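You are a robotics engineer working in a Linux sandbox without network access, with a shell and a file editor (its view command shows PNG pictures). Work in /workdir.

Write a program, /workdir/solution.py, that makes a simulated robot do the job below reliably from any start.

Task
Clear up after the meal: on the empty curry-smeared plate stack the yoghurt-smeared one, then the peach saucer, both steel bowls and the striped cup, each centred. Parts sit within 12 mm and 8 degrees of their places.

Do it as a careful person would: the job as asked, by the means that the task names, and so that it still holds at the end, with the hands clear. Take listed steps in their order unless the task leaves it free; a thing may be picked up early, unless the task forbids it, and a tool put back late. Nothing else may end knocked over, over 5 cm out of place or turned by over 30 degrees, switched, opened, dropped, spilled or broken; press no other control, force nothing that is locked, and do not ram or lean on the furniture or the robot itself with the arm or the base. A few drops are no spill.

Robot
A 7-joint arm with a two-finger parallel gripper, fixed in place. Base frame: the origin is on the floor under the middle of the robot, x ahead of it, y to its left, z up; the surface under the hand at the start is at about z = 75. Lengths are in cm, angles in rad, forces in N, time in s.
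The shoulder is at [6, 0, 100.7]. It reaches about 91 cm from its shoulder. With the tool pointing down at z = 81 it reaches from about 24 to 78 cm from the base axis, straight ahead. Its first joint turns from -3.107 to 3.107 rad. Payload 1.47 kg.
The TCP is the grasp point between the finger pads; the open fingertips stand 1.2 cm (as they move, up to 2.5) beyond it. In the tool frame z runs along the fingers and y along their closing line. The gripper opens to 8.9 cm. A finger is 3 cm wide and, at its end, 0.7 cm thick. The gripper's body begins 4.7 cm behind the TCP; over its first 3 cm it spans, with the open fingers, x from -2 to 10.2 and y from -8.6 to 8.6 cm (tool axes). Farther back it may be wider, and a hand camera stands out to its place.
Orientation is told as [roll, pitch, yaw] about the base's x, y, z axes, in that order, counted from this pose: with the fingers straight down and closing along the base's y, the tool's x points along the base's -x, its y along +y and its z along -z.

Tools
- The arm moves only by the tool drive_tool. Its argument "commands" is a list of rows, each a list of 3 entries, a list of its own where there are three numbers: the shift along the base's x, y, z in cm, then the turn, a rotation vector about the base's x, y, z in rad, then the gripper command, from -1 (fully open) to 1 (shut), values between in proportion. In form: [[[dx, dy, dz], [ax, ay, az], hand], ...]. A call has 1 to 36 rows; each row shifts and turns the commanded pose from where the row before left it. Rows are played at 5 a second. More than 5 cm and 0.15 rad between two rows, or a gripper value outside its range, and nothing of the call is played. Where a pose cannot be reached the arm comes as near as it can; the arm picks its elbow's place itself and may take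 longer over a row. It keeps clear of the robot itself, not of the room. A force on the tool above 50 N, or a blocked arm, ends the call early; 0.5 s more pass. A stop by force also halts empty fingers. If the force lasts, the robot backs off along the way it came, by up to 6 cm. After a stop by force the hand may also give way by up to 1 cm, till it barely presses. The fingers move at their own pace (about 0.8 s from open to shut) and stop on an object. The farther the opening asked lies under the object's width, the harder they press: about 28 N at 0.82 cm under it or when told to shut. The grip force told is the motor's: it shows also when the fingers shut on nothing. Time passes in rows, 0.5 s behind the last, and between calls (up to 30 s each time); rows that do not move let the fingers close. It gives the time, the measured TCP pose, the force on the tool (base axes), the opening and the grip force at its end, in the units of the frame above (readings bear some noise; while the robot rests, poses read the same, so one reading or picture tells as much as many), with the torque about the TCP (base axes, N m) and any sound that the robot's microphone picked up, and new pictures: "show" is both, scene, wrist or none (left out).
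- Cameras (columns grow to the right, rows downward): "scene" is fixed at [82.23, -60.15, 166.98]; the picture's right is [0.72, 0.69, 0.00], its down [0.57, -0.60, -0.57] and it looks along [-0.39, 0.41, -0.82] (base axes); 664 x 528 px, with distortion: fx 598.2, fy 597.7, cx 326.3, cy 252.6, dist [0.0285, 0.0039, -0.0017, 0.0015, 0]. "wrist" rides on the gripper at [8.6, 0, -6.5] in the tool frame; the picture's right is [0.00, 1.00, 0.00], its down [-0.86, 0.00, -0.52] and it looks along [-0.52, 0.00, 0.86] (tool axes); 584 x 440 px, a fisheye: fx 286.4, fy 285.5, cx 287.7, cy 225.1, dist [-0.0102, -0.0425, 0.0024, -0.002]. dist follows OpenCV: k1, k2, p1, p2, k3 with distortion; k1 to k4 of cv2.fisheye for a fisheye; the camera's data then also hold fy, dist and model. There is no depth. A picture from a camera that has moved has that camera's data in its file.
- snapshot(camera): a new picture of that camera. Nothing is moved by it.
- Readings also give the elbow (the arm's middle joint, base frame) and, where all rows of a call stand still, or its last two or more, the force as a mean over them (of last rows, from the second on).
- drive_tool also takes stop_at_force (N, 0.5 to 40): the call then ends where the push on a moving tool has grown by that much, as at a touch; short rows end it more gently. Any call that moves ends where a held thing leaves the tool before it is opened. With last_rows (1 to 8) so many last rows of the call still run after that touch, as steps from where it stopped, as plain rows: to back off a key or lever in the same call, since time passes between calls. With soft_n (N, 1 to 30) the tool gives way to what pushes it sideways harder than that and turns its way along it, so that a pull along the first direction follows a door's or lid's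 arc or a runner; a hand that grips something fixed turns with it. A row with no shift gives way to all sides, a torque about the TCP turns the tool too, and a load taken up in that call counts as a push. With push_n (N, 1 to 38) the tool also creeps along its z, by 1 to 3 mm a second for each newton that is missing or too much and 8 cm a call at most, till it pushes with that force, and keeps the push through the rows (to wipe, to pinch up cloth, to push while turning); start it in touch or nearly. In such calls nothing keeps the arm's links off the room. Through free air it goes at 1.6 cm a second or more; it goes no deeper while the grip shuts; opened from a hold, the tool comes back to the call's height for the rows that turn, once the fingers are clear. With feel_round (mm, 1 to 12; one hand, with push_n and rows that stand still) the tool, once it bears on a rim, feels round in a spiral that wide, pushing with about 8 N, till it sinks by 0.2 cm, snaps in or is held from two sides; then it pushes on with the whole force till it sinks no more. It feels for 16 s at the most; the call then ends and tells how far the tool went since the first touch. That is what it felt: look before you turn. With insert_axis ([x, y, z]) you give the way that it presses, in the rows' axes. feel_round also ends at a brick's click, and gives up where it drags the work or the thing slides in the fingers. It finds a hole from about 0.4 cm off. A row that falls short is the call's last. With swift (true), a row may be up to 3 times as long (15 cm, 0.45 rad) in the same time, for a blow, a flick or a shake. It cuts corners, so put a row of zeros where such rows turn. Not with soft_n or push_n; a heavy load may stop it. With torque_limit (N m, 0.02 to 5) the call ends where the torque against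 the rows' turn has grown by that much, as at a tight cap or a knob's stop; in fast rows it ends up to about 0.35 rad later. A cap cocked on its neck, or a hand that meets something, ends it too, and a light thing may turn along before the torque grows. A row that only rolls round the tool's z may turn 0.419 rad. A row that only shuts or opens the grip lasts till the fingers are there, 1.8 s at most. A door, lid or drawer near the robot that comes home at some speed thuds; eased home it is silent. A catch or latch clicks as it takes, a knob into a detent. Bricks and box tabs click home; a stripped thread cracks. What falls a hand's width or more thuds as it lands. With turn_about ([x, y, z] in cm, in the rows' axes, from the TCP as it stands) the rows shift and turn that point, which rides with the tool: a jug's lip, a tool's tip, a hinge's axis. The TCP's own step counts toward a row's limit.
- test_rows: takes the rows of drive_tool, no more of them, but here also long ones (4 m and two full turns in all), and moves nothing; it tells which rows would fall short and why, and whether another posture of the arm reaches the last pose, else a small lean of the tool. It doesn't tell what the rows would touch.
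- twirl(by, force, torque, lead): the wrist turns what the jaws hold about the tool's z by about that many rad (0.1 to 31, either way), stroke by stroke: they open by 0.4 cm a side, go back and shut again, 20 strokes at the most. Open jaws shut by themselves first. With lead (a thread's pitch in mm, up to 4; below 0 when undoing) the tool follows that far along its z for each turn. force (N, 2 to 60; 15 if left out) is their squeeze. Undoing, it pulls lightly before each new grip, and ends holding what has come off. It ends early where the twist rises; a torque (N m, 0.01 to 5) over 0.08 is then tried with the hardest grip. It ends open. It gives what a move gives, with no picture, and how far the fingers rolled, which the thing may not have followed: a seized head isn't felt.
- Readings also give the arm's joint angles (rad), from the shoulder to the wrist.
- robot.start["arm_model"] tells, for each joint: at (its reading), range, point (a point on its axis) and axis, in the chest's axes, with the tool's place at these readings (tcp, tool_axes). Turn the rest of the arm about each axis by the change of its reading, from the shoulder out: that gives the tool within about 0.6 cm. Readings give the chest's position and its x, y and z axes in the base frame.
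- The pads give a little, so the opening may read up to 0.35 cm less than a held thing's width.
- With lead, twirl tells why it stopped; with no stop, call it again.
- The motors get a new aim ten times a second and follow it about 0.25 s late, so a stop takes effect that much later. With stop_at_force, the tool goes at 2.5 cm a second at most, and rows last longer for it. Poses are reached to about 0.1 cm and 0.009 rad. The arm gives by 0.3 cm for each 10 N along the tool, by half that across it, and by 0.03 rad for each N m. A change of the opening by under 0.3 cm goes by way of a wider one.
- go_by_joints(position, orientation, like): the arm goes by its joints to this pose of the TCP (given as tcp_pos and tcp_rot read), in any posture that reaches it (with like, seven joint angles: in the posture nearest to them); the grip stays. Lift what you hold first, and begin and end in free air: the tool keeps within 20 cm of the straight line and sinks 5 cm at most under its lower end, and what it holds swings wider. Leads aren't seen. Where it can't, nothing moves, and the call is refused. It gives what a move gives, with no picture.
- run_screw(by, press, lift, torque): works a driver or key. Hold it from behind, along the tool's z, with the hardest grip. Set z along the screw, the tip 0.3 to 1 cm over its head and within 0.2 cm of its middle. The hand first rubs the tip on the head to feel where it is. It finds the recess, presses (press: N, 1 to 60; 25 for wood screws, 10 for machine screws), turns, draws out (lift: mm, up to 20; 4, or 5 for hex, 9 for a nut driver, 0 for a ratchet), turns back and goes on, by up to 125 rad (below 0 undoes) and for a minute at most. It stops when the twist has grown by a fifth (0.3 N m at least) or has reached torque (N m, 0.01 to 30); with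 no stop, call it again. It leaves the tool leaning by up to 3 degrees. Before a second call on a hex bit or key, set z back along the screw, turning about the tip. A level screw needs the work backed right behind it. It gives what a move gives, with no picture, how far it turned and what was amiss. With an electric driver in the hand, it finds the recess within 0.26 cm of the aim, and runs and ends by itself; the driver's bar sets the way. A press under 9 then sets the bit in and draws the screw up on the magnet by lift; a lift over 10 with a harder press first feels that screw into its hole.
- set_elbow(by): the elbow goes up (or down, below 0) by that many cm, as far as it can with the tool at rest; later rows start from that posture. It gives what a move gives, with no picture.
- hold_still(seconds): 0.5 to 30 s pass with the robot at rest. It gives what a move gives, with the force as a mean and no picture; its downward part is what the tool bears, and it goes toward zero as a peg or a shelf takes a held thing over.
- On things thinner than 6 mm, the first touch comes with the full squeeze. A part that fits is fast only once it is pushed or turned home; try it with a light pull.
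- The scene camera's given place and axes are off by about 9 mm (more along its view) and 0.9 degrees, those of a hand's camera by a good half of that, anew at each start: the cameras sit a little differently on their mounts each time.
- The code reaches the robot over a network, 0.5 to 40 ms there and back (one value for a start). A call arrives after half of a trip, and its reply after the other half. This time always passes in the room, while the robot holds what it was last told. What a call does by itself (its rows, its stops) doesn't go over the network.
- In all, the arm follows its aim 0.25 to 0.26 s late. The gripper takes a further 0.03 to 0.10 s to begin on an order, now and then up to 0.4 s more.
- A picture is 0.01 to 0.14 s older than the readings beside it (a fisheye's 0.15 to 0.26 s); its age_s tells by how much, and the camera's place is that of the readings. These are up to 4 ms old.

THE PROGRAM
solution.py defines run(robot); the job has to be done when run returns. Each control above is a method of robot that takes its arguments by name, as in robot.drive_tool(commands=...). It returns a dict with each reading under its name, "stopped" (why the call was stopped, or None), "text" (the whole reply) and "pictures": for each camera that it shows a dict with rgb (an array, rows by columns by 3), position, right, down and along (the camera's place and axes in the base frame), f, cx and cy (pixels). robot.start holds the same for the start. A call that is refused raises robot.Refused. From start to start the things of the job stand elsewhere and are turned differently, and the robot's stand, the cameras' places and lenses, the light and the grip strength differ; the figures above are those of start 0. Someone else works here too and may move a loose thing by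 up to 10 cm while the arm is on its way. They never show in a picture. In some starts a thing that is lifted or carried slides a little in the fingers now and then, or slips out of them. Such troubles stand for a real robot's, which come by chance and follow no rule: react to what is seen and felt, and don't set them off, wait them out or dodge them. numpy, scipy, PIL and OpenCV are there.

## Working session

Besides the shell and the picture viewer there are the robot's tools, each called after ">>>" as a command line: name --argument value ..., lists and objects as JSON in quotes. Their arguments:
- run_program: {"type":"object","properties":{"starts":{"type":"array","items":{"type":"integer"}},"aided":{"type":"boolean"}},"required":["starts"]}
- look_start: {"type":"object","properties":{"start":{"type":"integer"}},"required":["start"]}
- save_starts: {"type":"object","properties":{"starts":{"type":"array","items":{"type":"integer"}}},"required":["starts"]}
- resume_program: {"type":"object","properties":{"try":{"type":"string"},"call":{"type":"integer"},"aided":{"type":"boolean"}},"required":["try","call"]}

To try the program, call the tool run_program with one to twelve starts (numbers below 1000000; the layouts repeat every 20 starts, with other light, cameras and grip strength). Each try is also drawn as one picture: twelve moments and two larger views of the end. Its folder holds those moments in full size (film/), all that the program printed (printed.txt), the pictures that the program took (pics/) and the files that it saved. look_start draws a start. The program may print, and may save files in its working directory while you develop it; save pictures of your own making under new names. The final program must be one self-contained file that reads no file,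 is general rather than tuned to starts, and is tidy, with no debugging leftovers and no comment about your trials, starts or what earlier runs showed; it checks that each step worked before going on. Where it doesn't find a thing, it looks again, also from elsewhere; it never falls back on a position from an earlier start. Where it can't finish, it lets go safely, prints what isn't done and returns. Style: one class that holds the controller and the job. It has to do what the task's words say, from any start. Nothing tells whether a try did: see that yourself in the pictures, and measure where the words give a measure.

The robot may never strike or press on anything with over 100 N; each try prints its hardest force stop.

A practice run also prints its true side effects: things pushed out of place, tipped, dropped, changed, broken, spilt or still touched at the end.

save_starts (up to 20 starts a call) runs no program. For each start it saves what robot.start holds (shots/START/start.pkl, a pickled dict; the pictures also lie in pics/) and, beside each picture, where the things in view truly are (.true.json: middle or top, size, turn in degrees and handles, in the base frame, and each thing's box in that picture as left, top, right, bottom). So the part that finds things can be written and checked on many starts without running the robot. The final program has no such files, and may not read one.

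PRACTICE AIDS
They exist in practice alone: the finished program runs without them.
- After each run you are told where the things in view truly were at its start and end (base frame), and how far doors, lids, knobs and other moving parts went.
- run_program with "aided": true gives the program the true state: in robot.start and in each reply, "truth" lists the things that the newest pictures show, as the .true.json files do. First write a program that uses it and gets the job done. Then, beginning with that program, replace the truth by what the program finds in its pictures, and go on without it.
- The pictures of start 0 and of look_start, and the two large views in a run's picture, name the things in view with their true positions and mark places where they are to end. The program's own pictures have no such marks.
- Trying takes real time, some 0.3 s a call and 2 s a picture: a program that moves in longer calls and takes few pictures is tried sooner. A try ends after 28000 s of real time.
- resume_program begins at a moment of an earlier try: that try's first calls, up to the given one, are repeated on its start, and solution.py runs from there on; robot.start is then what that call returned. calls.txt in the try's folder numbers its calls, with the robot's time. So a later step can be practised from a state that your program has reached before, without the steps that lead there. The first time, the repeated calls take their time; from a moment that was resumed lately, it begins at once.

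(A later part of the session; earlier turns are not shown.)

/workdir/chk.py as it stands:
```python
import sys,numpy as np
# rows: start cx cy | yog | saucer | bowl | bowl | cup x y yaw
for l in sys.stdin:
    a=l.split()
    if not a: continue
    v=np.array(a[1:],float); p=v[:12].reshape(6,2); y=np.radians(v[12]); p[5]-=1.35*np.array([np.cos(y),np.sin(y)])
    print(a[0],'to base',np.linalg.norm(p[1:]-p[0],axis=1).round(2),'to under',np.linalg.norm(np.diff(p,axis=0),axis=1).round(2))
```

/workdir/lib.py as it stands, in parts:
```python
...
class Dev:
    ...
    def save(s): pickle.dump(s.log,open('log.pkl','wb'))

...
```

>>> run_program --starts '[340,341,342,343,356,357]'

```text
start 340: the program ran to its end; ended at 431 s after 242 calls; force stops 0; side effects: none; picture: runs/033_start340/film.png
truly, at the start (base frame, cm): curry plate middle [55.1, -0.9, 76.4], turned -95.0 degrees; yoghurt plate middle [41.8, -14.2, 76.4], turned -60.0 degrees; peach saucer middle [75.6, -4.9, 76.1], turned -143.0 degrees; steel bowl middle [9.5, -43.6, 76.5], turned -125.0 degrees; steel bowl middle [48.0, -53.5, 76.5], turned -137.0 degrees; striped cup middle [29.0, -25.3, 78.4], turned -125.0 degrees; jug lid middle [62.2, -20.1, 97.0], turned -17.0 degrees; water jug middle [59.8, -19.4, 85.9], turned -17.0 degrees; jug lid middle [55.2, -36.8, 99.7], turned -43.0 degrees; water jug middle [53.6, -35.3, 86.9], turned -43.0 degrees; paper scrap middle [26.7, -33.4, 75.1], its own corners [[29.3, -31.2, 75.0], [23.8, -31.7, 75.0], [24.2, -35.6, 75.0], [29.6, -35.2, 75.0]], 100% lying open; holder cap middle [61.5, 11.4, 76.4], turned -94.0 degrees; toothpick holder middle [64.9, 11.4, 76.4], turned -91.0 degrees; newspaper sheet middle [27.7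, -43.4, 75.1], its own corners [[36.8, -34.1, 75.1], [20.4, -32.8, 75.2], [18.7, -52.7, 75.0], [35.1, -54.1, 75.3]], 100% lying open
truly, at the end (base frame, cm): curry plate middle [55.1, -0.9, 76.4], turned -95.0 degrees; yoghurt plate middle [55.1, -0.9, 76.9], turned -73.0 degrees; peach saucer middle [55.6, -1.2, 77.1], turned -139.0 degrees; steel bowl middle [55.5, -1.4, 78.8], turned -78.0 degrees; steel bowl middle [55.5, -1.4, 78.0], turned 88.0 degrees; striped cup middle [55.2, -2.5, 81.1], turned -94.0 degrees; jug lid middle [62.2, -20.1, 97.0], turned -17.0 degrees; water jug middle [59.8, -19.4, 85.9], turned -17.0 degrees; holder cap middle [61.5, 11.4, 76.4], turned -94.0 degrees; toothpick holder middle [64.9, 11.4, 76.4], turned -91.0 degrees; jug lid middle [55.2, -36.8, 99.7], turned -43.0 degrees; water jug middle [53.6, -35.3, 86.9], turned -43.0 degrees; pizza box inner wall middle [78.2, 11.0, 75.1], turned to -0.0 degrees (shut 90.0, open 0.0); pizza box wall top middle [80.3, 13.1, 75.1], turned to -0.0 degrees (shut 90.0, open 0.0); chicken scrap middle [84.7, -18.5, 76.5], turned -162.0 degrees; pizza box left front ear middle [74.1, 23.6, 75.1], turned to -0.0 degrees (shut 90.0, open 0.0)
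truly, parts that move: pizza box inner wall turns from 90 (shut) to 0 (open) degrees: -0 at the start, -0 to -0 on the way, -0 at the end; pizza box left front ear turns from 90 (shut) to 0 (open) degrees: -0 at the start, -0 to -0 on the way, -0 at the end; pizza box wall top turns from 90 (shut) to 0 (open) degrees: -0 at the start, -0 to -0 on the way, -0 at the end; pizza box front wall turns from 90 (shut) to 0 (open) degrees: -0 at the start, -0 to -0 on the way, -0 at the end; pizza box right front ear turns from 90 (shut) to 0 (open) degrees: -0 at the start, -0 to -0 on the way, -0 at the end
yoghurt plate: the yoghurt plate has slid in the fingers
All dishes are stacked on the curry plate.

start 341: the program ran to its end; ended at 370 s after 208 calls; force stops 0; side effects: none; picture: runs/033_start341/film.png
truly, at the start (base frame, cm): curry plate middle [51.5, -4.4, 76.4], turned -95.0 degrees; yoghurt plate middle [38.3, -17.7, 76.4], turned -60.0 degrees; peach saucer middle [70.8, -5.4, 76.1], turned -118.0 degrees; steel bowl middle [7.2, -48.8, 76.5], turned -135.0 degrees; steel bowl middle [41.8, -54.2, 76.5], turned -145.0 degrees; striped cup middle [25.5, -28.9, 78.4], turned -125.0 degrees; jug lid middle [58.7, -23.7, 97.0], turned -17.0 degrees; water jug middle [56.3, -22.9, 85.9], turned -17.0 degrees; holder cap middle [58.0, 7.9, 76.4], turned -94.0 degrees; toothpick holder middle [61.4, 7.8, 76.4], turned -91.0 degrees; jug lid middle [51.7, -40.4, 99.7], turned -43.0 degrees; water jug middle [50.1, -38.8, 86.9], turned -43.0 degrees; pizza box inner wall middle [74.7, 7.5, 75.1], turned to -0.0 degrees (shut 90.0, open 0.0); pizza box wall top middle [76.7, 9.6, 75.1], turned to -0.0 degrees (shut 90.0, open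 0.0)
truly, at the end (base frame, cm): curry plate middle [51.6, -4.5, 76.4], turned -95.0 degrees; yoghurt plate middle [51.6, -4.6, 77.1], turned -60.0 degrees; peach saucer middle [51.9, -4.2, 77.3], turned -118.0 degrees; steel bowl middle [51.6, -4.8, 78.8], turned -84.0 degrees; steel bowl middle [51.6, -4.8, 78.2], turned 51.0 degrees; striped cup middle [51.3, -5.7, 81.1], turned -95.0 degrees; jug lid middle [58.7, -23.7, 97.0], turned -17.0 degrees; water jug middle [56.3, -22.9, 85.9], turned -17.0 degrees; holder cap middle [58.0, 7.9, 76.4], turned -94.0 degrees; toothpick holder middle [61.4, 7.8, 76.4], turned -91.0 degrees; jug lid middle [51.7, -40.4, 99.7], turned -43.0 degrees; water jug middle [50.1, -38.8, 86.9], turned -43.0 degrees; pizza box inner wall middle [74.7, 7.5, 75.1], turned to -0.0 degrees (shut 90.0, open 0.0); pizza box wall top middle [76.7, 9.6, 75.1], turned to -0.0 degrees (shut 90.0, open 0.0); chicken scrap middle [81.2, -22.0, 76.5], turned -162.0 degrees; pizza box left front ear middle [70.5, 20.1, 75.1], turned to -0.0 degrees (shut 90.0, open 0.0)
truly, parts that move: pizza box inner wall turns from 90 (shut) to 0 (open) degrees: -0 at the start, -0 to -0 on the way, -0 at the end; pizza box wall top turns from 90 (shut) to 0 (open) degrees: -0 at the start, -0 to -0 on the way, -0 at the end; pizza box left front ear turns from 90 (shut) to 0 (open) degrees: -0 at the start, -0 to -0 on the way, -0 at the end; pizza box front wall turns from 90 (shut) to 0 (open) degrees: -0 at the start, -0 to -0 on the way, -0 at the end; pizza box right front ear turns from 90 (shut) to 0 (open) degrees: -0 at the start, -0 to -0 on the way, -0 at the end; pizza box left side turns from 90 (shut) to 0 (open) degrees: 0 at the start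, 0 to 0 on the way, 0 at the end
All dishes are stacked on the curry plate.

start 342: the program ran to its end; ended at 494 s after 278 calls; force stops 0; side effects: none; picture: runs/033_start342/film.png
truly, at the start (base frame, cm): curry plate middle [29.6, 38.3, 76.4], turned -50.0 degrees; yoghurt plate middle [29.6, 19.5, 76.4], turned -15.0 degrees; peach saucer middle [42.8, 50.8, 76.1], turned -91.0 degrees; steel bowl middle [28.8, -24.9, 76.5], turned -78.0 degrees; steel bowl middle [63.1, -3.8, 76.5], turned -106.0 degrees; striped cup middle [26.6, 2.7, 78.4], turned -85.0 degrees; holder cap middle [25.5, 51.6, 76.4], turned -49.0 degrees; toothpick holder middle [27.9, 53.9, 76.4], turned -46.0 degrees; pizza box left front ear middle [25.7, 69.1, 75.1], turned to -0.0 degrees (shut 90.0, open 0.0); pizza box inner wall middle [37.5, 63.1, 75.1], turned to -0.0 degrees (shut 90.0, open 0.0); jug lid middle [48.2, 29.8, 97.0], turned 28.0 degrees; pizza box wall top middle [37.5, 66.0, 75.1], turned to -0.0 degrees (shut 90.0, open 0.0); water jug middle [46.0, 28.6, 85.9], turned 28.0 degrees; pizza box front wall middle [37.5, 69.0, 75.1], turned to -0.0 degrees (shut 90.0, open 0.0); pizza box left side middle [25.7, 81.3, 75.1], turned to 0.0 degrees (shut 90.0, open 0.0)
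truly, at the end (base frame, cm): curry plate middle [29.7, 38.2, 76.4], turned -50.0 degrees; yoghurt plate middle [29.8, 38.1, 77.1], turned -17.0 degrees; peach saucer middle [29.5, 38.6, 77.3], turned -106.0 degrees; steel bowl middle [29.9, 38.4, 78.8], turned -9.0 degrees; steel bowl middle [29.9, 38.4, 78.2], turned 149.0 degrees; striped cup middle [30.5, 37.5, 81.1], turned -40.0 degrees; jug lid middle [48.2, 29.8, 97.0], turned 28.0 degrees; water jug middle [46.0, 28.6, 85.9], turned 28.0 degrees; holder cap middle [25.5, 51.6, 76.4], turned -49.0 degrees; toothpick holder middle [27.9, 53.9, 76.4], turned -46.0 degrees; jug lid middle [55.1, 13.0, 99.7], turned 2.0 degrees; water jug middle [52.9, 12.9, 86.9], turned 2.0 degrees; pizza box inner wall middle [37.5, 63.1, 75.1], turned to -0.0 degrees (shut 90.0, open 0.0); pizza box wall top middle [37.5, 66.0, 75.1], turned to -0.0 degrees (shut 90.0, open 0.0); pizza box left front ear middle [25.7, 69.1, 75.1], turned to -0.0 degrees (shut 90.0, open 0.0); pizza box front wall middle [37.5, 69.0, 75.1], turned to -0.0 degrees (shut 90.0, open 0.0)
truly, parts that move: pizza box left front ear turns from 90 (shut) to 0 (open) degrees: -0 at the start, -0 to -0 on the way, -0 at the end; pizza box inner wall turns from 90 (shut) to 0 (open) degrees: -0 at the start, -0 to -0 on the way, -0 at the end; pizza box wall top turns from 90 (shut) to 0 (open) degrees: -0 at the start, -0 to -0 on the way, -0 at the end; pizza box front wall turns from 90 (shut) to 0 (open) degrees: -0 at the start, -0 to -0 on the way, -0 at the end; pizza box left side turns from 90 (shut) to 0 (open) degrees: 0 at the start, 0 to 0 on the way, 0 at the end; pizza box right front ear turns from 90 (shut) to 0 (open) degrees: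 -0 at the start, -0 to -0 on the way, -0 at the end
yoghurt plate: the yoghurt plate has slid in the fingers
All dishes are stacked on the curry plate.

start 343: the program ran to its end; ended at 399 s after 226 calls; force stops 0; side effects: none; picture: runs/033_start343/film.png
truly, at the start (base frame, cm): curry plate middle [29.6, 33.3, 76.4], turned -50.0 degrees; yoghurt plate middle [29.6, 14.5, 76.4], turned -15.0 degrees; peach saucer middle [41.8, 45.9, 76.1], turned -81.0 degrees; steel bowl middle [28.3, -28.7, 76.5], turned -86.0 degrees; steel bowl middle [58.4, -8.4, 76.5], turned -84.0 degrees; striped cup middle [28.4, -2.4, 78.4], turned -80.0 degrees; jug lid middle [55.1, 8.0, 99.7], turned 2.0 degrees; water jug middle [52.9, 7.9, 86.9], turned 2.0 degrees; newspaper sheet middle [40.3, -16.1, 75.1], its own corners [[40.1, -3.2, 75.1], [27.6, -13.8, 75.2], [40.5, -29.0, 75.0], [53.0, -18.4, 75.3]], 100% lying open; paper scrap middle [32.5, -9.7, 75.1], its own corners [[32.8, -6.4, 75.0], [29.2, -10.5, 75.0], [32.3, -13.1, 75.0], [35.8, -8.9, 75.0]], 100% lying open; jug lid middle [48.2, 24.8, 97.0], turned 28.0 degrees; bread cloth middle [50.9, -30.6, 76.1], its own corners [[52.6, -23.7, 75.2], [43.7, -24.8, 75.6], [53.5, -38.1, 70.5], [56.4, -23.9, 75.8]], 31% lying open; plastic wrapper middle [38.6, -30.0, 75.2], its own corners [[35.5, -23.1, 75.5], [35.7, -37.0, 75.2], [41.7, -36.9, 75.0], [41.4, -23.0, 75.2]], 100% lying open; water jug middle [46.0, 23.6, 85.9], turned 28.0 degrees; bread bowl middle [67.0, -26.5, 77.3], turned -90.0 degrees
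truly, at the end (base frame, cm): curry plate middle [29.7, 33.1, 76.4], turned -50.0 degrees; yoghurt plate middle [29.7, 33.1, 77.0], turned -11.0 degrees; peach saucer middle [29.6, 33.7, 77.2], turned -80.0 degrees; steel bowl middle [30.2, 33.3, 78.9], turned -41.0 degrees; steel bowl middle [30.2, 33.3, 78.2], turned 124.0 degrees; striped cup middle [30.1, 34.2, 81.2], turned 94.0 degrees; jug lid middle [48.2, 24.8, 97.0], turned 28.0 degrees; water jug middle [46.0, 23.6, 85.9], turned 28.0 degrees; holder cap middle [25.5, 46.6, 76.4], turned -49.0 degrees; toothpick holder middle [27.9, 48.9, 76.4], turned -46.0 degrees; jug lid middle [55.1, 8.0, 99.7], turned 2.0 degrees; water jug middle [52.9, 7.9, 86.9], turned 2.0 degrees; pizza box inner wall middle [37.5, 58.1, 75.1], turned to -0.0 degrees (shut 90.0, open 0.0); pizza box wall top middle [37.5, 61.0, 75.1], turned to -0.0 degrees (shut 90.0, open 0.0); chicken scrap middle [63.0, 41.8, 76.5], turned -117.0 degrees; pizza box left front ear middle [25.7, 64.1, 75.1], turned to -0.0 degrees (shut 90.0, open 0.0)
truly, parts that move: pizza box inner wall turns from 90 (shut) to 0 (open) degrees: -0 at the start, -0 to -0 on the way, -0 at the end; pizza box wall top turns from 90 (shut) to 0 (open) degrees: -0 at the start, -0 to -0 on the way, -0 at the end; pizza box left front ear turns from 90 (shut) to 0 (open) degrees: -0 at the start, -0 to -0 on the way, -0 at the end; pizza box front wall turns from 90 (shut) to 0 (open) degrees: -0 at the start, -0 to -0 on the way, -0 at the end; pizza box right front ear turns from 90 (shut) to 0 (open) degrees: -0 at the start, -0 to -0 on the way, -0 at the end; pizza box left side turns from 90 (shut) to 0 (open) degrees: 0 at the start, 0 to 0 on the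 way, 0 at the end
All dishes are stacked on the curry plate.

start 356: the program ran to its end; ended at 386 s after 219 calls; force stops 0; side effects: none; picture: runs/033_start356/film.png
truly, at the start (base frame, cm): curry plate middle [43.3, -29.6, 76.4], turned -140.0 degrees; yoghurt plate middle [24.5, -29.6, 76.4], turned -105.0 degrees; peach saucer middle [55.6, -44.4, 76.1], turned 179.0 degrees; steel bowl middle [-17.6, -28.1, 76.5], turned 174.0 degrees; steel bowl middle [0.2, -56.7, 76.5], turned 179.0 degrees; striped cup middle [7.6, -28.4, 78.4], turned -170.0 degrees; jug lid middle [34.7, -48.3, 97.0], turned -62.0 degrees; water jug middle [33.6, -46.0, 85.9], turned -62.0 degrees; holder cap middle [56.6, -25.5, 76.4], turned -139.0 degrees; jug lid middle [18.0, -55.1, 99.7], turned -88.0 degrees; toothpick holder middle [58.9, -27.9, 76.4], turned -136.0 degrees; water jug middle [17.9, -52.9, 86.9], turned -88.0 degrees
truly, at the end (base frame, cm): curry plate middle [43.3, -29.6, 76.4], turned -141.0 degrees; yoghurt plate middle [43.3, -29.6, 76.9], turned -118.0 degrees; peach saucer middle [43.6, -29.5, 77.1], turned 178.0 degrees; steel bowl middle [43.3, -29.5, 78.8], turned -153.0 degrees; steel bowl middle [43.3, -29.5, 78.0], turned 35.0 degrees; striped cup middle [43.8, -29.3, 81.1], turned 40.0 degrees; jug lid middle [34.7, -48.3, 97.0], turned -62.0 degrees; water jug middle [33.6, -46.0, 85.9], turned -62.0 degrees; holder cap middle [56.6, -25.5, 76.4], turned -139.0 degrees; toothpick holder middle [58.9, -27.9, 76.4], turned -136.0 degrees; jug lid middle [18.0, -55.1, 99.7], turned -88.0 degrees; water jug middle [17.9, -52.9, 86.9], turned -88.0 degrees; pizza box inner wall middle [68.1, -37.5,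 75.1], turned to -0.0 degrees (shut 90.0, open 0.0); pizza box wall top middle [71.0, -37.5, 75.1], turned to -0.0 degrees (shut 90.0, open 0.0); chicken scrap middle [51.8, -63.0, 76.5], turned 153.0 degrees; pizza box left front ear middle [74.1, -25.7, 75.1], turned to -0.0 degrees (shut 90.0, open 0.0)
truly, parts that move: pizza box inner wall turns from 90 (shut) to 0 (open) degrees: -0 at the start, -0 to -0 on the way, -0 at the end; pizza box wall top turns from 90 (shut) to 0 (open) degrees: -0 at the start, -0 to -0 on the way, -0 at the end; pizza box left front ear turns from 90 (shut) to 0 (open) degrees: -0 at the start, -0 to -0 on the way, -0 at the end; pizza box front wall turns from 90 (shut) to 0 (open) degrees: -0 at the start, -0 to -0 on the way, -0 at the end; pizza box right front ear turns from 90 (shut) to 0 (open) degrees: -0 at the start, -0 to -0 on the way, -0 at the end
All dishes are stacked on the curry plate.

start 357: the program ran to its end; ended at 393 s after 217 calls; force stops 0; side effects: none; picture: runs/033_start357/film.png
truly, at the start (base frame, cm): curry plate middle [51.5, 2.6, 76.4], turned -95.0 degrees; yoghurt plate middle [38.3, -10.6, 76.4], turned -60.0 degrees; peach saucer middle [72.6, -1.1, 76.1], turned -143.0 degrees; steel bowl middle [7.1, -41.9, 76.5], turned -138.0 degrees; steel bowl middle [44.1, -49.4, 76.5], turned -151.0 degrees; striped cup middle [25.5, -21.8, 78.4], turned -125.0 degrees; jug lid middle [58.7, -16.6, 97.0], turned -17.0 degrees; water jug middle [56.3, -15.8, 85.9], turned -17.0 degrees; jug lid middle [51.7, -33.3, 99.7], turned -43.0 degrees; water jug middle [50.1, -31.8, 86.9], turned -43.0 degrees; holder cap middle [58.0, 14.9, 76.4], turned -94.0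 degrees; toothpick holder middle [61.4, 14.9, 76.4], turned -91.0 degrees
truly, at the end (base frame, cm): curry plate middle [51.6, 2.5, 76.4], turned -95.0 degrees; yoghurt plate middle [51.7, 2.4, 77.1], turned -60.0 degrees; peach saucer middle [51.9, 2.1, 77.3], turned -145.0 degrees; steel bowl middle [51.8, 1.7, 78.8], turned -78.0 degrees; steel bowl middle [51.8, 1.7, 78.2], turned 57.0 degrees; striped cup middle [51.6, 0.4, 81.1], turned -96.0 degrees; jug lid middle [58.7, -16.6, 97.0], turned -17.0 degrees; water jug middle [56.3, -15.8, 85.9], turned -17.0 degrees; holder cap middle [58.0, 14.9, 76.4], turned -94.0 degrees; toothpick holder middle [61.4, 14.9, 76.4], turned -91.0 degrees; water jug middle [50.1, -31.8, 86.9], turned -43.0 degrees; pizza box inner wall middle [74.6, 14.6, 75.1], turned to -0.0 degrees (shut 90.0, open 0.0); pizza box wall top middle [76.7, 16.6, 75.1], turned to -0.0 degrees (shut 90.0, open 0.0); pizza box left front ear middle [70.5, 27.2, 75.1], turned to -0.0 degrees (shut 90.0, open 0.0); pizza box front wall middle [78.8, 18.8, 75.1], turned to -0.0 degrees (shut 90.0, open 0.0); chicken scrap middle [81.2, -15.0, 76.5], turned -162.0 degrees
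truly, parts that move: pizza box inner wall turns from 90 (shut) to 0 (open) degrees: -0 at the start, -0 to -0 on the way, -0 at the end; pizza box wall top turns from 90 (shut) to 0 (open) degrees: -0 at the start, -0 to -0 on the way, -0 at the end; pizza box left front ear turns from 90 (shut) to 0 (open) degrees: -0 at the start, -0 to -0 on the way, -0 at the end; pizza box front wall turns from 90 (shut) to 0 (open) degrees: -0 at the start, -0 to -0 on the way, -0 at the end; pizza box right front ear turns from 90 (shut) to 0 (open) degrees: -0 at the start, -0 to -0 on the way, -0 at the end; pizza box left side turns from 90 (shut) to 0 (open) degrees: 0 at the start, 0 to 0 on the way, 0 at the end
All dishes are stacked on the curry plate.
```

```bash
cd /workdir && python3 chk.py <<'EOF'
340 55.1 -0.9 55.1 -0.9 55.6 -1.2 55.5 -1.4 55.5 -1.4 55.2 -2.5 -94
341 51.6 -4.5 51.6 -4.6 51.9 -4.2 51.6 -4.8 51.6 -4.8 51.3 -5.7 -95
342 29.7 38.2 29.8 38.1 29.5 38.6 29.9 38.4 29.9 38.4 30.5 37.5 -40
343 29.7 33.1 29.7 33.1 29.6 33.7 30.2 33.3 30.2 33.3 30.1 34.2 94
356 43.3 -29.6 43.3 -29.6 43.6 -29.5 43.3 -29.5 43.3 -29.5 43.8 -29.3 40
357 51.6 2.5 51.7 2.4 51.9 2.1 51.8 1.7 51.8 1.7 51.6 0.4 -96
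EOF
```

```text
340 to base [0.   0.58 0.64 0.64 0.32] to under [0.   0.58 0.22 0.   0.32]
341 to base [0.1  0.42 0.3  0.3  0.23] to under [0.1  0.5  0.67 0.   0.48]
342 to base [0.14 0.45 0.28 0.28 0.29] to under [0.14 0.58 0.45 0.   0.44]
343 to base [0.   0.61 0.54 0.54 0.55] to under [0.   0.61 0.72 0.   0.45]
356 to base [0.   0.32 0.1  0.1  0.78] to under [0.   0.32 0.3  0.   0.86]
357 to base [0.14 0.5  0.82 0.82 0.77] to under [0.14 0.36 0.41 0.   0.07]
```

>>> run_program --starts '[358,359,345,347,350,353]'

```text
start 358: the program ran to its end; ended at 362 s after 202 calls; force stops 0; side effects: none; picture: runs/034_start358/film.png
truly, at the start (base frame, cm): curry plate middle [29.6, 38.3, 76.4], turned -50.0 degrees; yoghurt plate middle [29.6, 19.5, 76.4], turned -15.0 degrees; peach saucer middle [41.7, 51.0, 76.1], turned -98.0 degrees; steel bowl middle [29.2, -22.5, 76.5], turned -88.0 degrees; steel bowl middle [58.2, -4.6, 76.5], turned -88.0 degrees; striped cup middle [27.4, 2.3, 78.4], turned -84.0 degrees; jug lid middle [48.2, 29.8, 97.0], turned 28.0 degrees; water jug middle [46.0, 28.6, 85.9], turned 28.0 degrees; jug lid middle [55.1, 13.0, 99.7], turned 2.0 degrees; water jug middle [52.9, 12.9, 86.9], turned 2.0 degrees; chicken scrap middle [63.0, 46.8, 76.5], turned -117.0 degrees; chicken scrap middle [65.1, 44.1, 76.7], turned -70.0 degrees; chicken bone middle [64.5, 46.1, 76.6], turned -142.0 degrees; holder cap middle [25.5, 51.6, 76.4], turned -49.0 degrees; toothpick holder middle [27.9, 53.9, 76.4], turned -46.0 degrees; chicken scrap middle [67.2, 45.5, 76.5], turned -105.0 degrees
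truly, at the end (base frame, cm): curry plate middle [29.6, 38.3, 76.4], turned -50.0 degrees; yoghurt plate middle [29.7, 38.2, 77.1], turned -15.0 degrees; peach saucer middle [29.5, 38.6, 77.3], turned -98.0 degrees; steel bowl middle [29.5, 38.1, 78.8], turned -26.0 degrees; steel bowl middle [29.5, 38.1, 78.2], turned 154.0 degrees; striped cup middle [30.5, 37.5, 81.1], turned -39.0 degrees; jug lid middle [48.2, 29.8, 97.0], turned 28.0 degrees; water jug middle [46.0, 28.6, 85.9], turned 28.0 degrees; holder cap middle [25.5, 51.6, 76.4], turned -49.0 degrees; toothpick holder middle [27.9, 53.9, 76.4], turned -46.0 degrees; water jug middle [52.9, 12.9, 86.9], turned 2.0 degrees; pizza box inner wall middle [37.5, 63.1, 75.1], turned to -0.0 degrees (shut 90.0, open 0.0); pizza box wall top middle [37.5, 66.0, 75.1], turned to -0.0 degrees (shut 90.0, open 0.0); chicken scrap middle [63.0, 46.8, 76.5], turned -117.0 degrees; pizza box left front ear middle [25.7, 69.1, 75.1], turned to -0.0 degrees (shut 90.0, open 0.0); pizza box front wall middle [37.5, 69.0, 75.1], turned to -0.0 degrees (shut 90.0, open 0.0)
truly, parts that move: pizza box inner wall turns from 90 (shut) to 0 (open) degrees: -0 at the start, -0 to -0 on the way, -0 at the end; pizza box wall top turns from 90 (shut) to 0 (open) degrees: -0 at the start, -0 to -0 on the way, -0 at the end; pizza box left front ear turns from 90 (shut) to 0 (open) degrees: -0 at the start, -0 to -0 on the way, -0 at the end; pizza box front wall turns from 90 (shut) to 0 (open) degrees: -0 at the start, -0 to -0 on the way, -0 at the end; pizza box right front ear turns from 90 (shut) to 0 (open) degrees: -0 at the start, -0 to -0 on the way, -0 at the end; pizza box left side turns from 90 (shut) to 0 (open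) degrees: 0 at the start, 0 to 0 on the way, 0 at the end
All dishes are stacked on the curry plate.

start 359: the program ran to its end; ended at 360 s after 210 calls; force stops 0; side effects: none; picture: runs/034_start359/film.png
truly, at the start (base frame, cm): curry plate middle [51.5, -4.4, 76.4], turned -95.0 degrees; yoghurt plate middle [38.3, -17.7, 76.4], turned -60.0 degrees; peach saucer middle [70.4, -6.6, 76.1], turned -131.0 degrees; steel bowl middle [6.9, -47.9, 76.5], turned -136.0 degrees; steel bowl middle [45.1, -58.8, 76.5], turned -128.0 degrees; striped cup middle [25.5, -28.9, 78.4], turned -125.0 degrees; jug lid middle [51.7, -40.4, 99.7], turned -43.0 degrees; jug lid middle [58.7, -23.7, 97.0], turned -17.0 degrees; water jug middle [50.1, -38.8, 86.9], turned -43.0 degrees; paper scrap middle [23.2, -37.0, 75.1], its own corners [[25.8, -34.7, 75.0], [20.3, -35.2, 75.0], [20.6, -39.2, 75.0], [26.1, -38.7, 75.0]], 100% lying open; water jug middle [56.3, -22.9, 85.9], turned -17.0 degrees; newspaper sheet middle [24.2, -46.9, 75.1], its own corners [[33.2, -37.7, 75.1], [16.8, -36.3, 75.2], [15.2, -56.2, 75.0], [31.6, -57.6, 75.3]], 100% lying open
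truly, at the end (base frame, cm): curry plate middle [51.6, -4.6, 76.4], turned -95.0 degrees; yoghurt plate middle [51.5, -4.6, 77.1], turned -59.0 degrees; peach saucer middle [51.7, -4.1, 77.2], turned -129.0 degrees; steel bowl middle [51.7, -4.7, 79.0], turned -91.0 degrees; steel bowl middle [51.6, -4.8, 78.2], turned 103.0 degrees; striped cup middle [51.7, -5.9, 81.3], turned -95.0 degrees; jug lid middle [58.7, -23.7, 97.0], turned -17.0 degrees; water jug middle [56.3, -22.9, 85.9], turned -17.0 degrees; holder cap middle [58.0, 7.9, 76.4], turned -94.0 degrees; toothpick holder middle [61.4, 7.8, 76.4], turned -91.0 degrees; jug lid middle [51.7, -40.4, 99.7], turned -43.0 degrees; water jug middle [50.1, -38.8, 86.9], turned -43.0 degrees; pizza box inner wall middle [74.7, 7.5, 75.1], turned to -0.0 degrees (shut 90.0, open 0.0); pizza box wall top middle [76.7, 9.6, 75.1], turned to -0.0 degrees (shut 90.0, open 0.0); chicken scrap middle [81.2, -22.0, 76.5], turned -162.0 degrees; pizza box left front ear middle [70.5, 20.1, 75.1], turned to -0.0 degrees (shut 90.0, open 0.0)
truly, parts that move: pizza box left front ear turns from 90 (shut) to 0 (open) degrees: -0 at the start, -0 to -0 on the way, -0 at the end; pizza box inner wall turns from 90 (shut) to 0 (open) degrees: -0 at the start, -0 to -0 on the way, -0 at the end; pizza box wall top turns from 90 (shut) to 0 (open) degrees: -0 at the start, -0 to -0 on the way, -0 at the end; pizza box front wall turns from 90 (shut) to 0 (open) degrees: -0 at the start, -0 to -0 on the way, -0 at the end; pizza box right front ear turns from 90 (shut) to 0 (open) degrees: -0 at the start, -0 to -0 on the way, -0 at the end; pizza box left side turns from 90 (shut) to 0 (open) degrees: 0 at the start, 0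 to 0 on the way, 0 at the end; pizza box right side turns from 90 (shut) to 0 (open) degrees: 0 at the start, 0 to 0 on the way, 0 at the end
All dishes are stacked on the curry plate.

start 345: the program ran to its end; ended at 378 s after 220 calls; force stops 0; side effects: none; picture: runs/034_start345/film.png
truly, at the start (base frame, cm): curry plate middle [65.7, 2.6, 76.4], turned -95.0 degrees; yoghurt plate middle [52.4, -10.6, 76.4], turned -60.0 degrees; peach saucer middle [86.4, 0.4, 76.1], turned -139.0 degrees; steel bowl middle [21.7, -37.8, 76.5], turned -135.0 degrees; steel bowl middle [57.9, -48.3, 76.5], turned -132.0 degrees; striped cup middle [39.6, -21.8, 78.4], turned -125.0 degrees; holder cap middle [72.1, 14.9, 76.4], turned -94.0 degrees; toothpick holder middle [75.5, 14.9, 76.4], turned -91.0 degrees
truly, at the end (base frame, cm): curry plate middle [65.8, 2.6, 76.4], turned -95.0 degrees; yoghurt plate middle [65.8, 2.4, 77.1], turned -58.0 degrees; peach saucer middle [65.8, 2.9, 77.3], turned -153.0 degrees; steel bowl middle [65.6, 2.4, 78.8], turned -109.0 degrees; steel bowl middle [65.6, 2.4, 78.2], turned 93.0 degrees; striped cup middle [65.7, 1.3, 81.1], turned -95.0 degrees; jug lid middle [72.8, -16.6, 97.0], turned -17.0 degrees; water jug middle [70.4, -15.9, 85.9], turned -17.0 degrees; holder cap middle [72.1, 14.9, 76.4], turned -94.0 degrees; toothpick holder middle [75.5, 14.9, 76.4], turned -91.0 degrees; jug lid middle [65.8, -33.3, 99.7], turned -43.0 degrees; pizza box inner wall middle [88.8, 14.5, 75.1], turned to -0.0 degrees (shut 90.0, open 0.0); water jug middle [64.2, -31.8, 86.9], turned -43.0 degrees; pizza box wall top middle [90.9, 16.6, 75.1], turned to -0.0 degrees (shut 90.0, open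 0.0); chicken scrap middle [95.3, -15.0, 76.5], turned -162.0 degrees; pizza box front wall middle [93.0, 18.7, 75.1], turned to -0.0 degrees (shut 90.0, open 0.0)
truly, parts that move: pizza box inner wall turns from 90 (shut) to 0 (open) degrees: -0 at the start, -0 to -0 on the way, -0 at the end; pizza box left front ear turns from 90 (shut) to 0 (open) degrees: -0 at the start, -0 to -0 on the way, -0 at the end; pizza box wall top turns from 90 (shut) to 0 (open) degrees: -0 at the start, -0 to -0 on the way, -0 at the end; pizza box front wall turns from 90 (shut) to 0 (open) degrees: -0 at the start, -0 to -0 on the way, -0 at the end; pizza box right front ear turns from 90 (shut) to 0 (open) degrees: -0 at the start, -0 to -0 on the way, -0 at the end; pizza box left side turns from 90 (shut) to 0 (open) degrees: 0 at the start, 0 to 0 on the way, 0 at the end
All dishes are stacked on the curry plate.

start 347: the program ran to its end; ended at 385 s after 225 calls; force stops 0; side effects: none; picture: runs/034_start347/film.png
truly, at the start (base frame, cm): curry plate middle [29.6, 38.3, 76.4], turned -50.0 degrees; yoghurt plate middle [29.6, 19.5, 76.4], turned -15.0 degrees; peach saucer middle [44.0, 50.6, 76.1], turned -93.0 degrees; steel bowl middle [29.1, -24.4, 76.5], turned -97.0 degrees; steel bowl middle [54.6, -2.8, 76.5], turned -88.0 degrees; striped cup middle [28.4, 2.5, 78.4], turned -84.0 degrees; jug lid middle [55.1, 13.0, 99.7], turned 2.0 degrees; water jug middle [52.9, 12.9, 86.9], turned 2.0 degrees; jug lid middle [48.2, 29.8, 97.0], turned 28.0 degrees; water jug middle [46.0, 28.6, 85.9], turned 28.0 degrees; paper scrap middle [32.5, -4.7, 75.1], its own corners [[32.8, -1.4, 75.0], [29.2, -5.5, 75.0], [32.3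, -8.1, 75.0], [35.8, -3.9, 75.0]], 100% lying open; newspaper sheet middle [40.3, -11.1, 75.1], its own corners [[40.1, 1.8, 75.1], [27.6, -8.8, 75.2], [40.5, -24.0, 75.0], [53.0, -13.4, 75.3]], 100% lying open; food tub middle [74.9, 25.5, 78.8], turned -52.0 degrees; underplate middle [75.2, 25.9, 76.4], turned -70.0 degrees
truly, at the end (base frame, cm): curry plate middle [29.8, 38.2, 76.4], turned -51.0 degrees; yoghurt plate middle [29.9, 38.0, 77.1], turned -13.0 degrees; peach saucer middle [29.7, 38.4, 77.3], turned -138.0 degrees; steel bowl middle [30.1, 38.1, 78.8], turned -55.0 degrees; steel bowl middle [30.2, 38.1, 78.2], turned 170.0 degrees; striped cup middle [30.9, 37.2, 81.2], turned -39.0 degrees; jug lid middle [48.2, 29.8, 97.0], turned 28.0 degrees; water jug middle [46.0, 28.6, 85.9], turned 28.0 degrees; holder cap middle [25.5, 51.6, 76.4], turned -49.0 degrees; toothpick holder middle [27.9, 53.9, 76.4], turned -46.0 degrees; jug lid middle [55.1, 13.0, 99.7], turned 2.0 degrees; water jug middle [52.9, 12.9, 86.9], turned 2.0 degrees; pizza box inner wall middle [37.5, 63.1, 75.1], turned to -0.0 degrees (shut 90.0, open 0.0); pizza box wall top middle [37.5, 66.0, 75.1], turned to -0.0 degrees (shut 90.0, open 0.0); chicken scrap middle [63.0, 46.8, 76.5], turned -117.0 degrees; pizza box left front ear middle [25.7, 69.1, 75.1], turned to -0.0 degrees (shut 90.0, open 0.0)
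truly, parts that move: pizza box inner wall turns from 90 (shut) to 0 (open) degrees: -0 at the start, -0 to -0 on the way, -0 at the end; pizza box wall top turns from 90 (shut) to 0 (open) degrees: -0 at the start, -0 to -0 on the way, -0 at the end; pizza box left front ear turns from 90 (shut) to 0 (open) degrees: -0 at the start, -0 to -0 on the way, -0 at the end; pizza box front wall turns from 90 (shut) to 0 (open) degrees: -0 at the start, -0 to -0 on the way, -0 at the end; pizza box right front ear turns from 90 (shut) to 0 (open) degrees: -0 at the start, -0 to -0 on the way, -0 at the end; pizza box left side turns from 90 (shut) to 0 (open) degrees: 0 at the start, 0 to 0 on the way, 0 at the end
All dishes are stacked on the curry plate.

start 350: the program ran to its end; ended at 417 s after 246 calls; force stops 0; side effects: none; picture: runs/034_start350/film.png
truly, at the start (base frame, cm): curry plate middle [29.6, 38.3, 76.4], turned -50.0 degrees; yoghurt plate middle [29.6, 19.5, 76.4], turned -15.0 degrees; peach saucer middle [45.7, 50.8, 76.1], turned -92.0 degrees; steel bowl middle [28.4, -21.9, 76.5], turned -91.0 degrees; steel bowl middle [57.4, -2.8, 76.5], turned -88.0 degrees; striped cup middle [28.4, 2.6, 78.4], turned -80.0 degrees; jug lid middle [55.1, 13.0, 99.7], turned 2.0 degrees; jug lid middle [48.2, 29.8, 97.0], turned 28.0 degrees; water jug middle [52.9, 12.9, 86.9], turned 2.0 degrees; water jug middle [46.0, 28.6, 85.9], turned 28.0 degrees; paper scrap middle [32.5, -4.7, 75.1], its own corners [[32.8, -1.4, 75.0], [29.2, -5.5, 75.0], [32.3, -8.1, 75.0], [35.8, -3.9, 75.0]], 100% lying open; newspaper sheet middle [40.3, -11.1, 75.1], its own corners [[40.1, 1.8, 75.1], [27.6, -8.8, 75.2], [40.5, -24.0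, 75.0], [53.0, -13.4, 75.3]], 100% lying open
truly, at the end (base frame, cm): curry plate middle [29.7, 38.2, 76.4], turned -50.0 degrees; yoghurt plate middle [29.8, 38.1, 77.1], turned -14.0 degrees; peach saucer middle [29.4, 38.5, 77.2], turned -105.0 degrees; steel bowl middle [30.1, 38.4, 78.8], turned -59.0 degrees; steel bowl middle [30.2, 38.4, 78.2], turned 166.0 degrees; striped cup middle [31.1, 37.5, 81.1], turned -35.0 degrees; jug lid middle [48.2, 29.8, 97.0], turned 28.0 degrees; water jug middle [46.0, 28.6, 85.9], turned 28.0 degrees; holder cap middle [25.5, 51.6, 76.4], turned -49.0 degrees; toothpick holder middle [27.9, 53.9, 76.4], turned -46.0 degrees; jug lid middle [55.1, 13.0, 99.7], turned 2.0 degrees; water jug middle [52.9, 12.9, 86.9], turned 2.0 degrees; pizza box inner wall middle [37.5, 63.1, 75.1], turned to -0.0 degrees (shut 90.0, open 0.0); pizza box wall top middle [37.5, 66.0, 75.1], turned to -0.0 degrees (shut 90.0, open 0.0); chicken scrap middle [63.0, 46.8, 76.5], turned -117.0 degrees; pizza box left front ear middle [25.7, 69.1, 75.1], turned to -0.0 degrees (shut 90.0, open 0.0)
truly, parts that move: pizza box inner wall turns from 90 (shut) to 0 (open) degrees: -0 at the start, -0 to -0 on the way, -0 at the end; pizza box wall top turns from 90 (shut) to 0 (open) degrees: -0 at the start, -0 to -0 on the way, -0 at the end; pizza box left front ear turns from 90 (shut) to 0 (open) degrees: -0 at the start, -0 to -0 on the way, -0 at the end; pizza box front wall turns from 90 (shut) to 0 (open) degrees: -0 at the start, -0 to -0 on the way, -0 at the end; pizza box right front ear turns from 90 (shut) to 0 (open) degrees: -0 at the start, -0 to -0 on the way, -0 at the end; pizza box left side turns from 90 (shut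) to 0 (open) degrees: 0 at the start, 0 to 0 on the way, 0 at the end
All dishes are stacked on the curry plate.

start 353: the program ran to its end; ended at 387 s after 220 calls; force stops 0; side effects: none; picture: runs/034_start353/film.png
truly, at the start (base frame, cm): curry plate middle [58.6, -4.4, 76.4], turned -95.0 degrees; yoghurt plate middle [45.4, -17.7, 76.4], turned -60.0 degrees; peach saucer middle [76.7, -7.2, 76.1], turned -135.0 degrees; steel bowl middle [14.4, -48.0, 76.5], turned -131.0 degrees; steel bowl middle [47.8, -54.7, 76.5], turned 43.0 degrees; striped cup middle [32.5, -28.9, 78.4], turned -125.0 degrees; jug lid middle [58.8, -40.4, 99.7], turned -43.0 degrees; water jug middle [57.1, -38.8, 86.9], turned -43.0 degrees; jug lid middle [65.8, -23.7, 97.0], turned -17.0 degrees; water jug middle [63.4, -22.9, 85.9], turned -17.0 degrees; paper scrap middle [30.3, -37.0, 75.1], its own corners [[32.9, -34.7, 75.0], [27.4, -35.2, 75.0], [27.7, -39.2, 75.0], [33.2, -38.7, 75.0]], 100% lying open; newspaper sheet middle [31.3, -46.9, 75.1], its own corners [[40.3, -37.7, 75.1], [23.9, -36.3, 75.2], [22.2, -56.2, 75.0], [38.6, -57.6, 75.3]], 100% lying open; plastic wrapper middle [20.2, -55.5, 75.2], its own corners [[22.9, -48.5, 75.5], [13.3, -58.5, 75.2], [17.5, -62.6, 75.0], [27.2, -52.6, 75.2]], 100% lying open; bread cloth middle [28.5, -64.7, 76.1], its own corners [[34.6, -61.0, 75.2], [27.6, -55.5, 75.6], [25.0, -71.8, 70.5], [37.2, -63.8, 75.8]], 31% lying open
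truly, at the end (base frame, cm): curry plate middle [58.6, -4.6, 76.4], turned -95.0 degrees; yoghurt plate middle [58.6, -4.6, 76.9], turned -74.0 degrees; peach saucer middle [58.7, -4.1, 77.1], turned -136.0 degrees; steel bowl middle [58.8, -4.0, 78.7], turned -101.0 degrees; steel bowl middle [58.8, -4.0, 78.0], turned -79.0 degrees; striped cup middle [59.0, -5.8, 81.0], turned -75.0 degrees; jug lid middle [65.8, -23.7, 97.0], turned -17.0 degrees; water jug middle [63.4, -22.9, 85.9], turned -17.0 degrees; holder cap middle [65.1, 7.9, 76.4], turned -94.0 degrees; toothpick holder middle [68.4, 7.8, 76.4], turned -91.0 degrees; jug lid middle [58.8, -40.4, 99.7], turned -43.0 degrees; water jug middle [57.1, -38.8, 86.9], turned -43.0 degrees; pizza box inner wall middle [81.7, 7.5, 75.1], turned to -0.0 degrees (shut 90.0, open 0.0); pizza box wall top middle [83.8, 9.6, 75.1], turned to -0.0 degrees (shut 90.0, open 0.0); chicken scrap middle [88.3, -22.0, 76.5], turned -162.0 degrees; pizza box left front ear middle [77.6, 20.1, 75.1], turned to -0.0 degrees (shut 90.0, open 0.0)
truly, parts that move: pizza box left front ear turns from 90 (shut) to 0 (open) degrees: -0 at the start, -0 to -0 on the way, -0 at the end; pizza box inner wall turns from 90 (shut) to 0 (open) degrees: -0 at the start, -0 to -0 on the way, -0 at the end; pizza box wall top turns from 90 (shut) to 0 (open) degrees: -0 at the start, -0 to -0 on the way, -0 at the end; pizza box front wall turns from 90 (shut) to 0 (open) degrees: -0 at the start, -0 to -0 on the way, -0 at the end; pizza box right front ear turns from 90 (shut) to 0 (open) degrees: -0 at the start, -0 to -0 on the way, -0 at the end; pizza box left side turns from 90 (shut) to 0 (open) degrees: 0 at the start, 0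 to 0 on the way, 0 at the end
All dishes are stacked on the curry plate.
```

```bash
cd /workdir && python3 chk.py <<'EOF'
358 29.6 38.3 29.7 38.2 29.5 38.6 29.5 38.1 29.5 38.1 30.5 37.5 -39
359 51.6 -4.6 51.5 -4.6 51.7 -4.1 51.6 -4.8 51.7 -4.7 51.7 -5.9 -95
345 65.8 2.6 65.8 2.4 65.8 2.9 65.6 2.4 65.6 2.4 65.7 1.3 -95
347 29.8 38.2 29.9 38.0 29.7 38.4 30.2 38.1 30.1 38.1 30.9 37.2 -39
350 29.7 38.2 29.8 38.1 29.4 38.5 30.2 38.4 30.1 38.4 31.1 37.5 -35
353 58.6 -4.6 58.6 -4.6 58.7 -4.1 58.8 -4.0 58.8 -4.0 59.0 -5.8 -75
EOF
cmp solution.py bak/solution_033.py && echo same; ls runs/034_start353 runs/033_start356; for d in runs/033_* runs/034_*; do echo $d: $(cat $d/printed.txt | tr '\n' '|'); done; grep -il "thud\|sound" runs/033_*/calls.txt runs/034_*/calls.txt; head -5 runs/033_start356/calls.txt
```

```text
358 to base [0.14 0.32 0.22 0.22 0.16] to under [0.14 0.45 0.5  0.   0.25]
359 to base [0.1  0.51 0.2  0.14 0.22] to under [0.1  0.54 0.71 0.14 0.19]
345 to base [0.2  0.3  0.28 0.28 0.05] to under [0.2  0.5  0.54 0.   0.33]
347 to base [0.22 0.22 0.41 0.32 0.16] to under [0.22 0.45 0.58 0.1  0.25]
350 to base [0.14 0.42 0.54 0.45 0.3 ] to under [0.14 0.57 0.81 0.1  0.16]
353 to base [0.   0.51 0.63 0.63 0.12] to under [0.   0.51 0.14 0.   0.52]
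same
runs/033_start356:
calls.txt
film
film.png
pics
printed.txt
solution.py

runs/034_start353:
calls.txt
film
film.png
pics
printed.txt
solution.py
runs/033_start340: yoghurt plate: the yoghurt plate has slid in the fingers|All dishes are stacked on the curry plate.|
runs/033_start341: All dishes are stacked on the curry plate.|
runs/033_start342: yoghurt plate: the yoghurt plate has slid in the fingers|All dishes are stacked on the curry plate.|
runs/033_start343: All dishes are stacked on the curry plate.|
runs/033_start356: All dishes are stacked on the curry plate.|
runs/033_start357: All dishes are stacked on the curry plate.|
runs/034_start345: All dishes are stacked on the curry plate.|
runs/034_start347: All dishes are stacked on the curry plate.|
runs/034_start350: All dishes are stacked on the curry plate.|
runs/034_start353: All dishes are stacked on the curry plate.|
runs/034_start358: All dishes are stacked on the curry plate.|
runs/034_start359: All dishes are stacked on the curry plate.|
1 1.1 s drive_tool
2 3.3 s drive_tool
3 4.7 s go_by_joints
4 6.0 s go_by_joints
5 6.0 s snapshot
```

View /workdir/runs/033_start356/film.png

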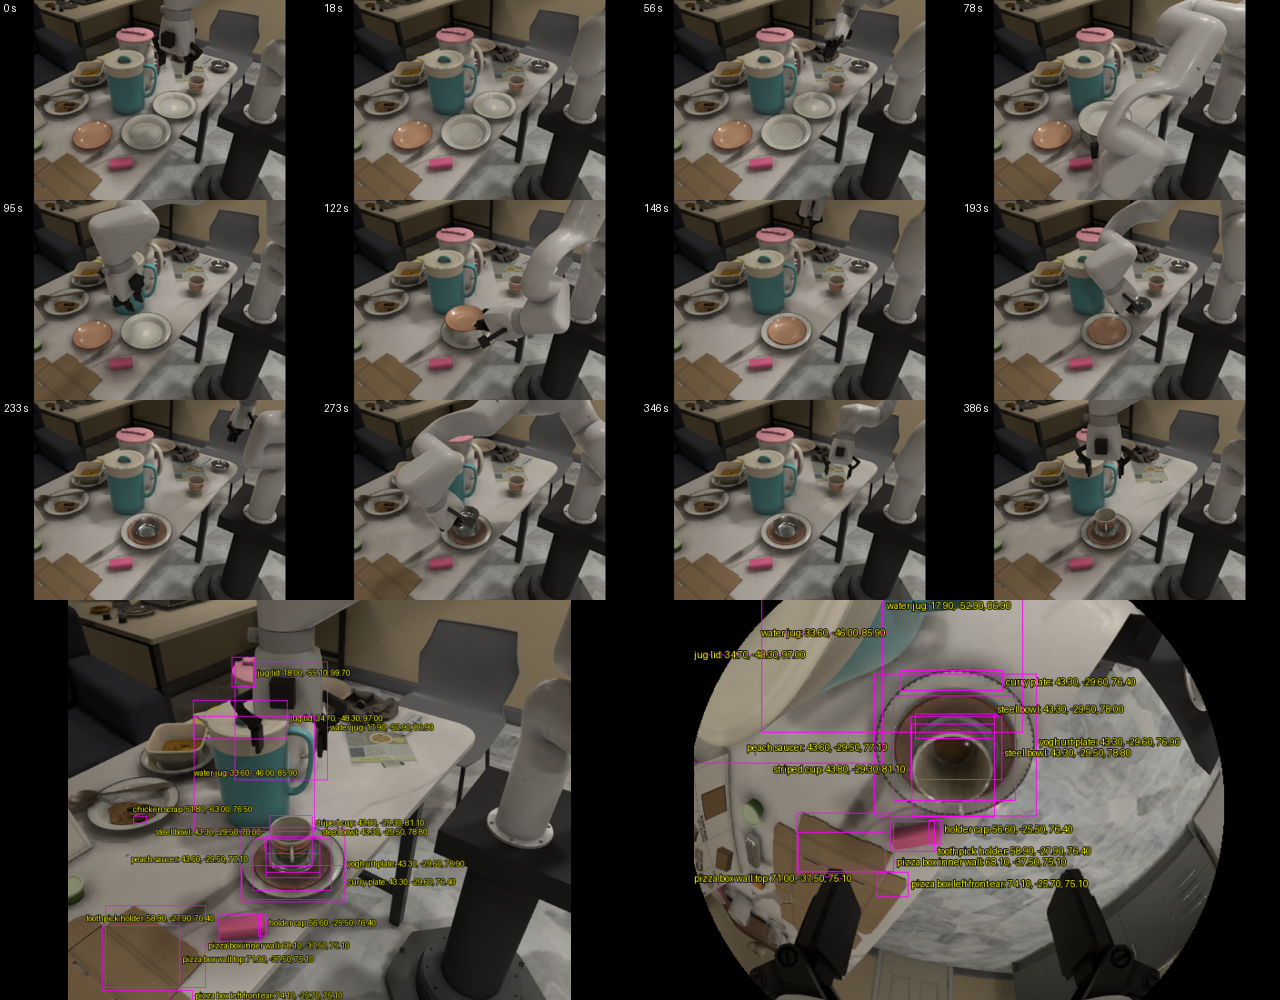

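```bash
cd /workdir && ls runs/033_start356/film runs/033_start356/pics | tail -30; python3 - <<'EOF'
import glob,json,numpy as np
from PIL import Image, ImageDraw
ds=sorted(glob.glob('runs/033_*')+glob.glob('runs/034_*'))
M=Image.new('RGB',(4*400,3*300))
for i,d in enumerate(ds):
    f=sorted(glob.glob(d+'/pics/*wrist.png'))[-1]
    im=Image.open(f).convert('RGB'); w,h=im.size
    im=im.crop((w//2-160,h//2-150,w//2+160,h//2+90)).resize((400,300))
    ImageDraw.Draw(im).text((4,4),d[-3:],fill=(255,255,0))
    M.paste(im,(i%4*400,i//4*300))
M.save('v/final_wrist_033.png')
EOF
```

```text
204_wrist.json
204_wrist.png
207_wrist.json
207_wrist.png
216_wrist.json
216_wrist.png
219_wrist.json
219_wrist.png
221_wrist.json
221_wrist.png
225_wrist.json
225_wrist.png
228_wrist.json
228_wrist.png
231_wrist.json
231_wrist.png
233_wrist.json
233_wrist.png
236_wrist.json
236_wrist.png
239_wrist.json
239_wrist.png
243_wrist.json
243_wrist.png
246_wrist.json
246_wrist.png
252_wrist.json
252_wrist.png
255_wrist.json
255_wrist.png
```

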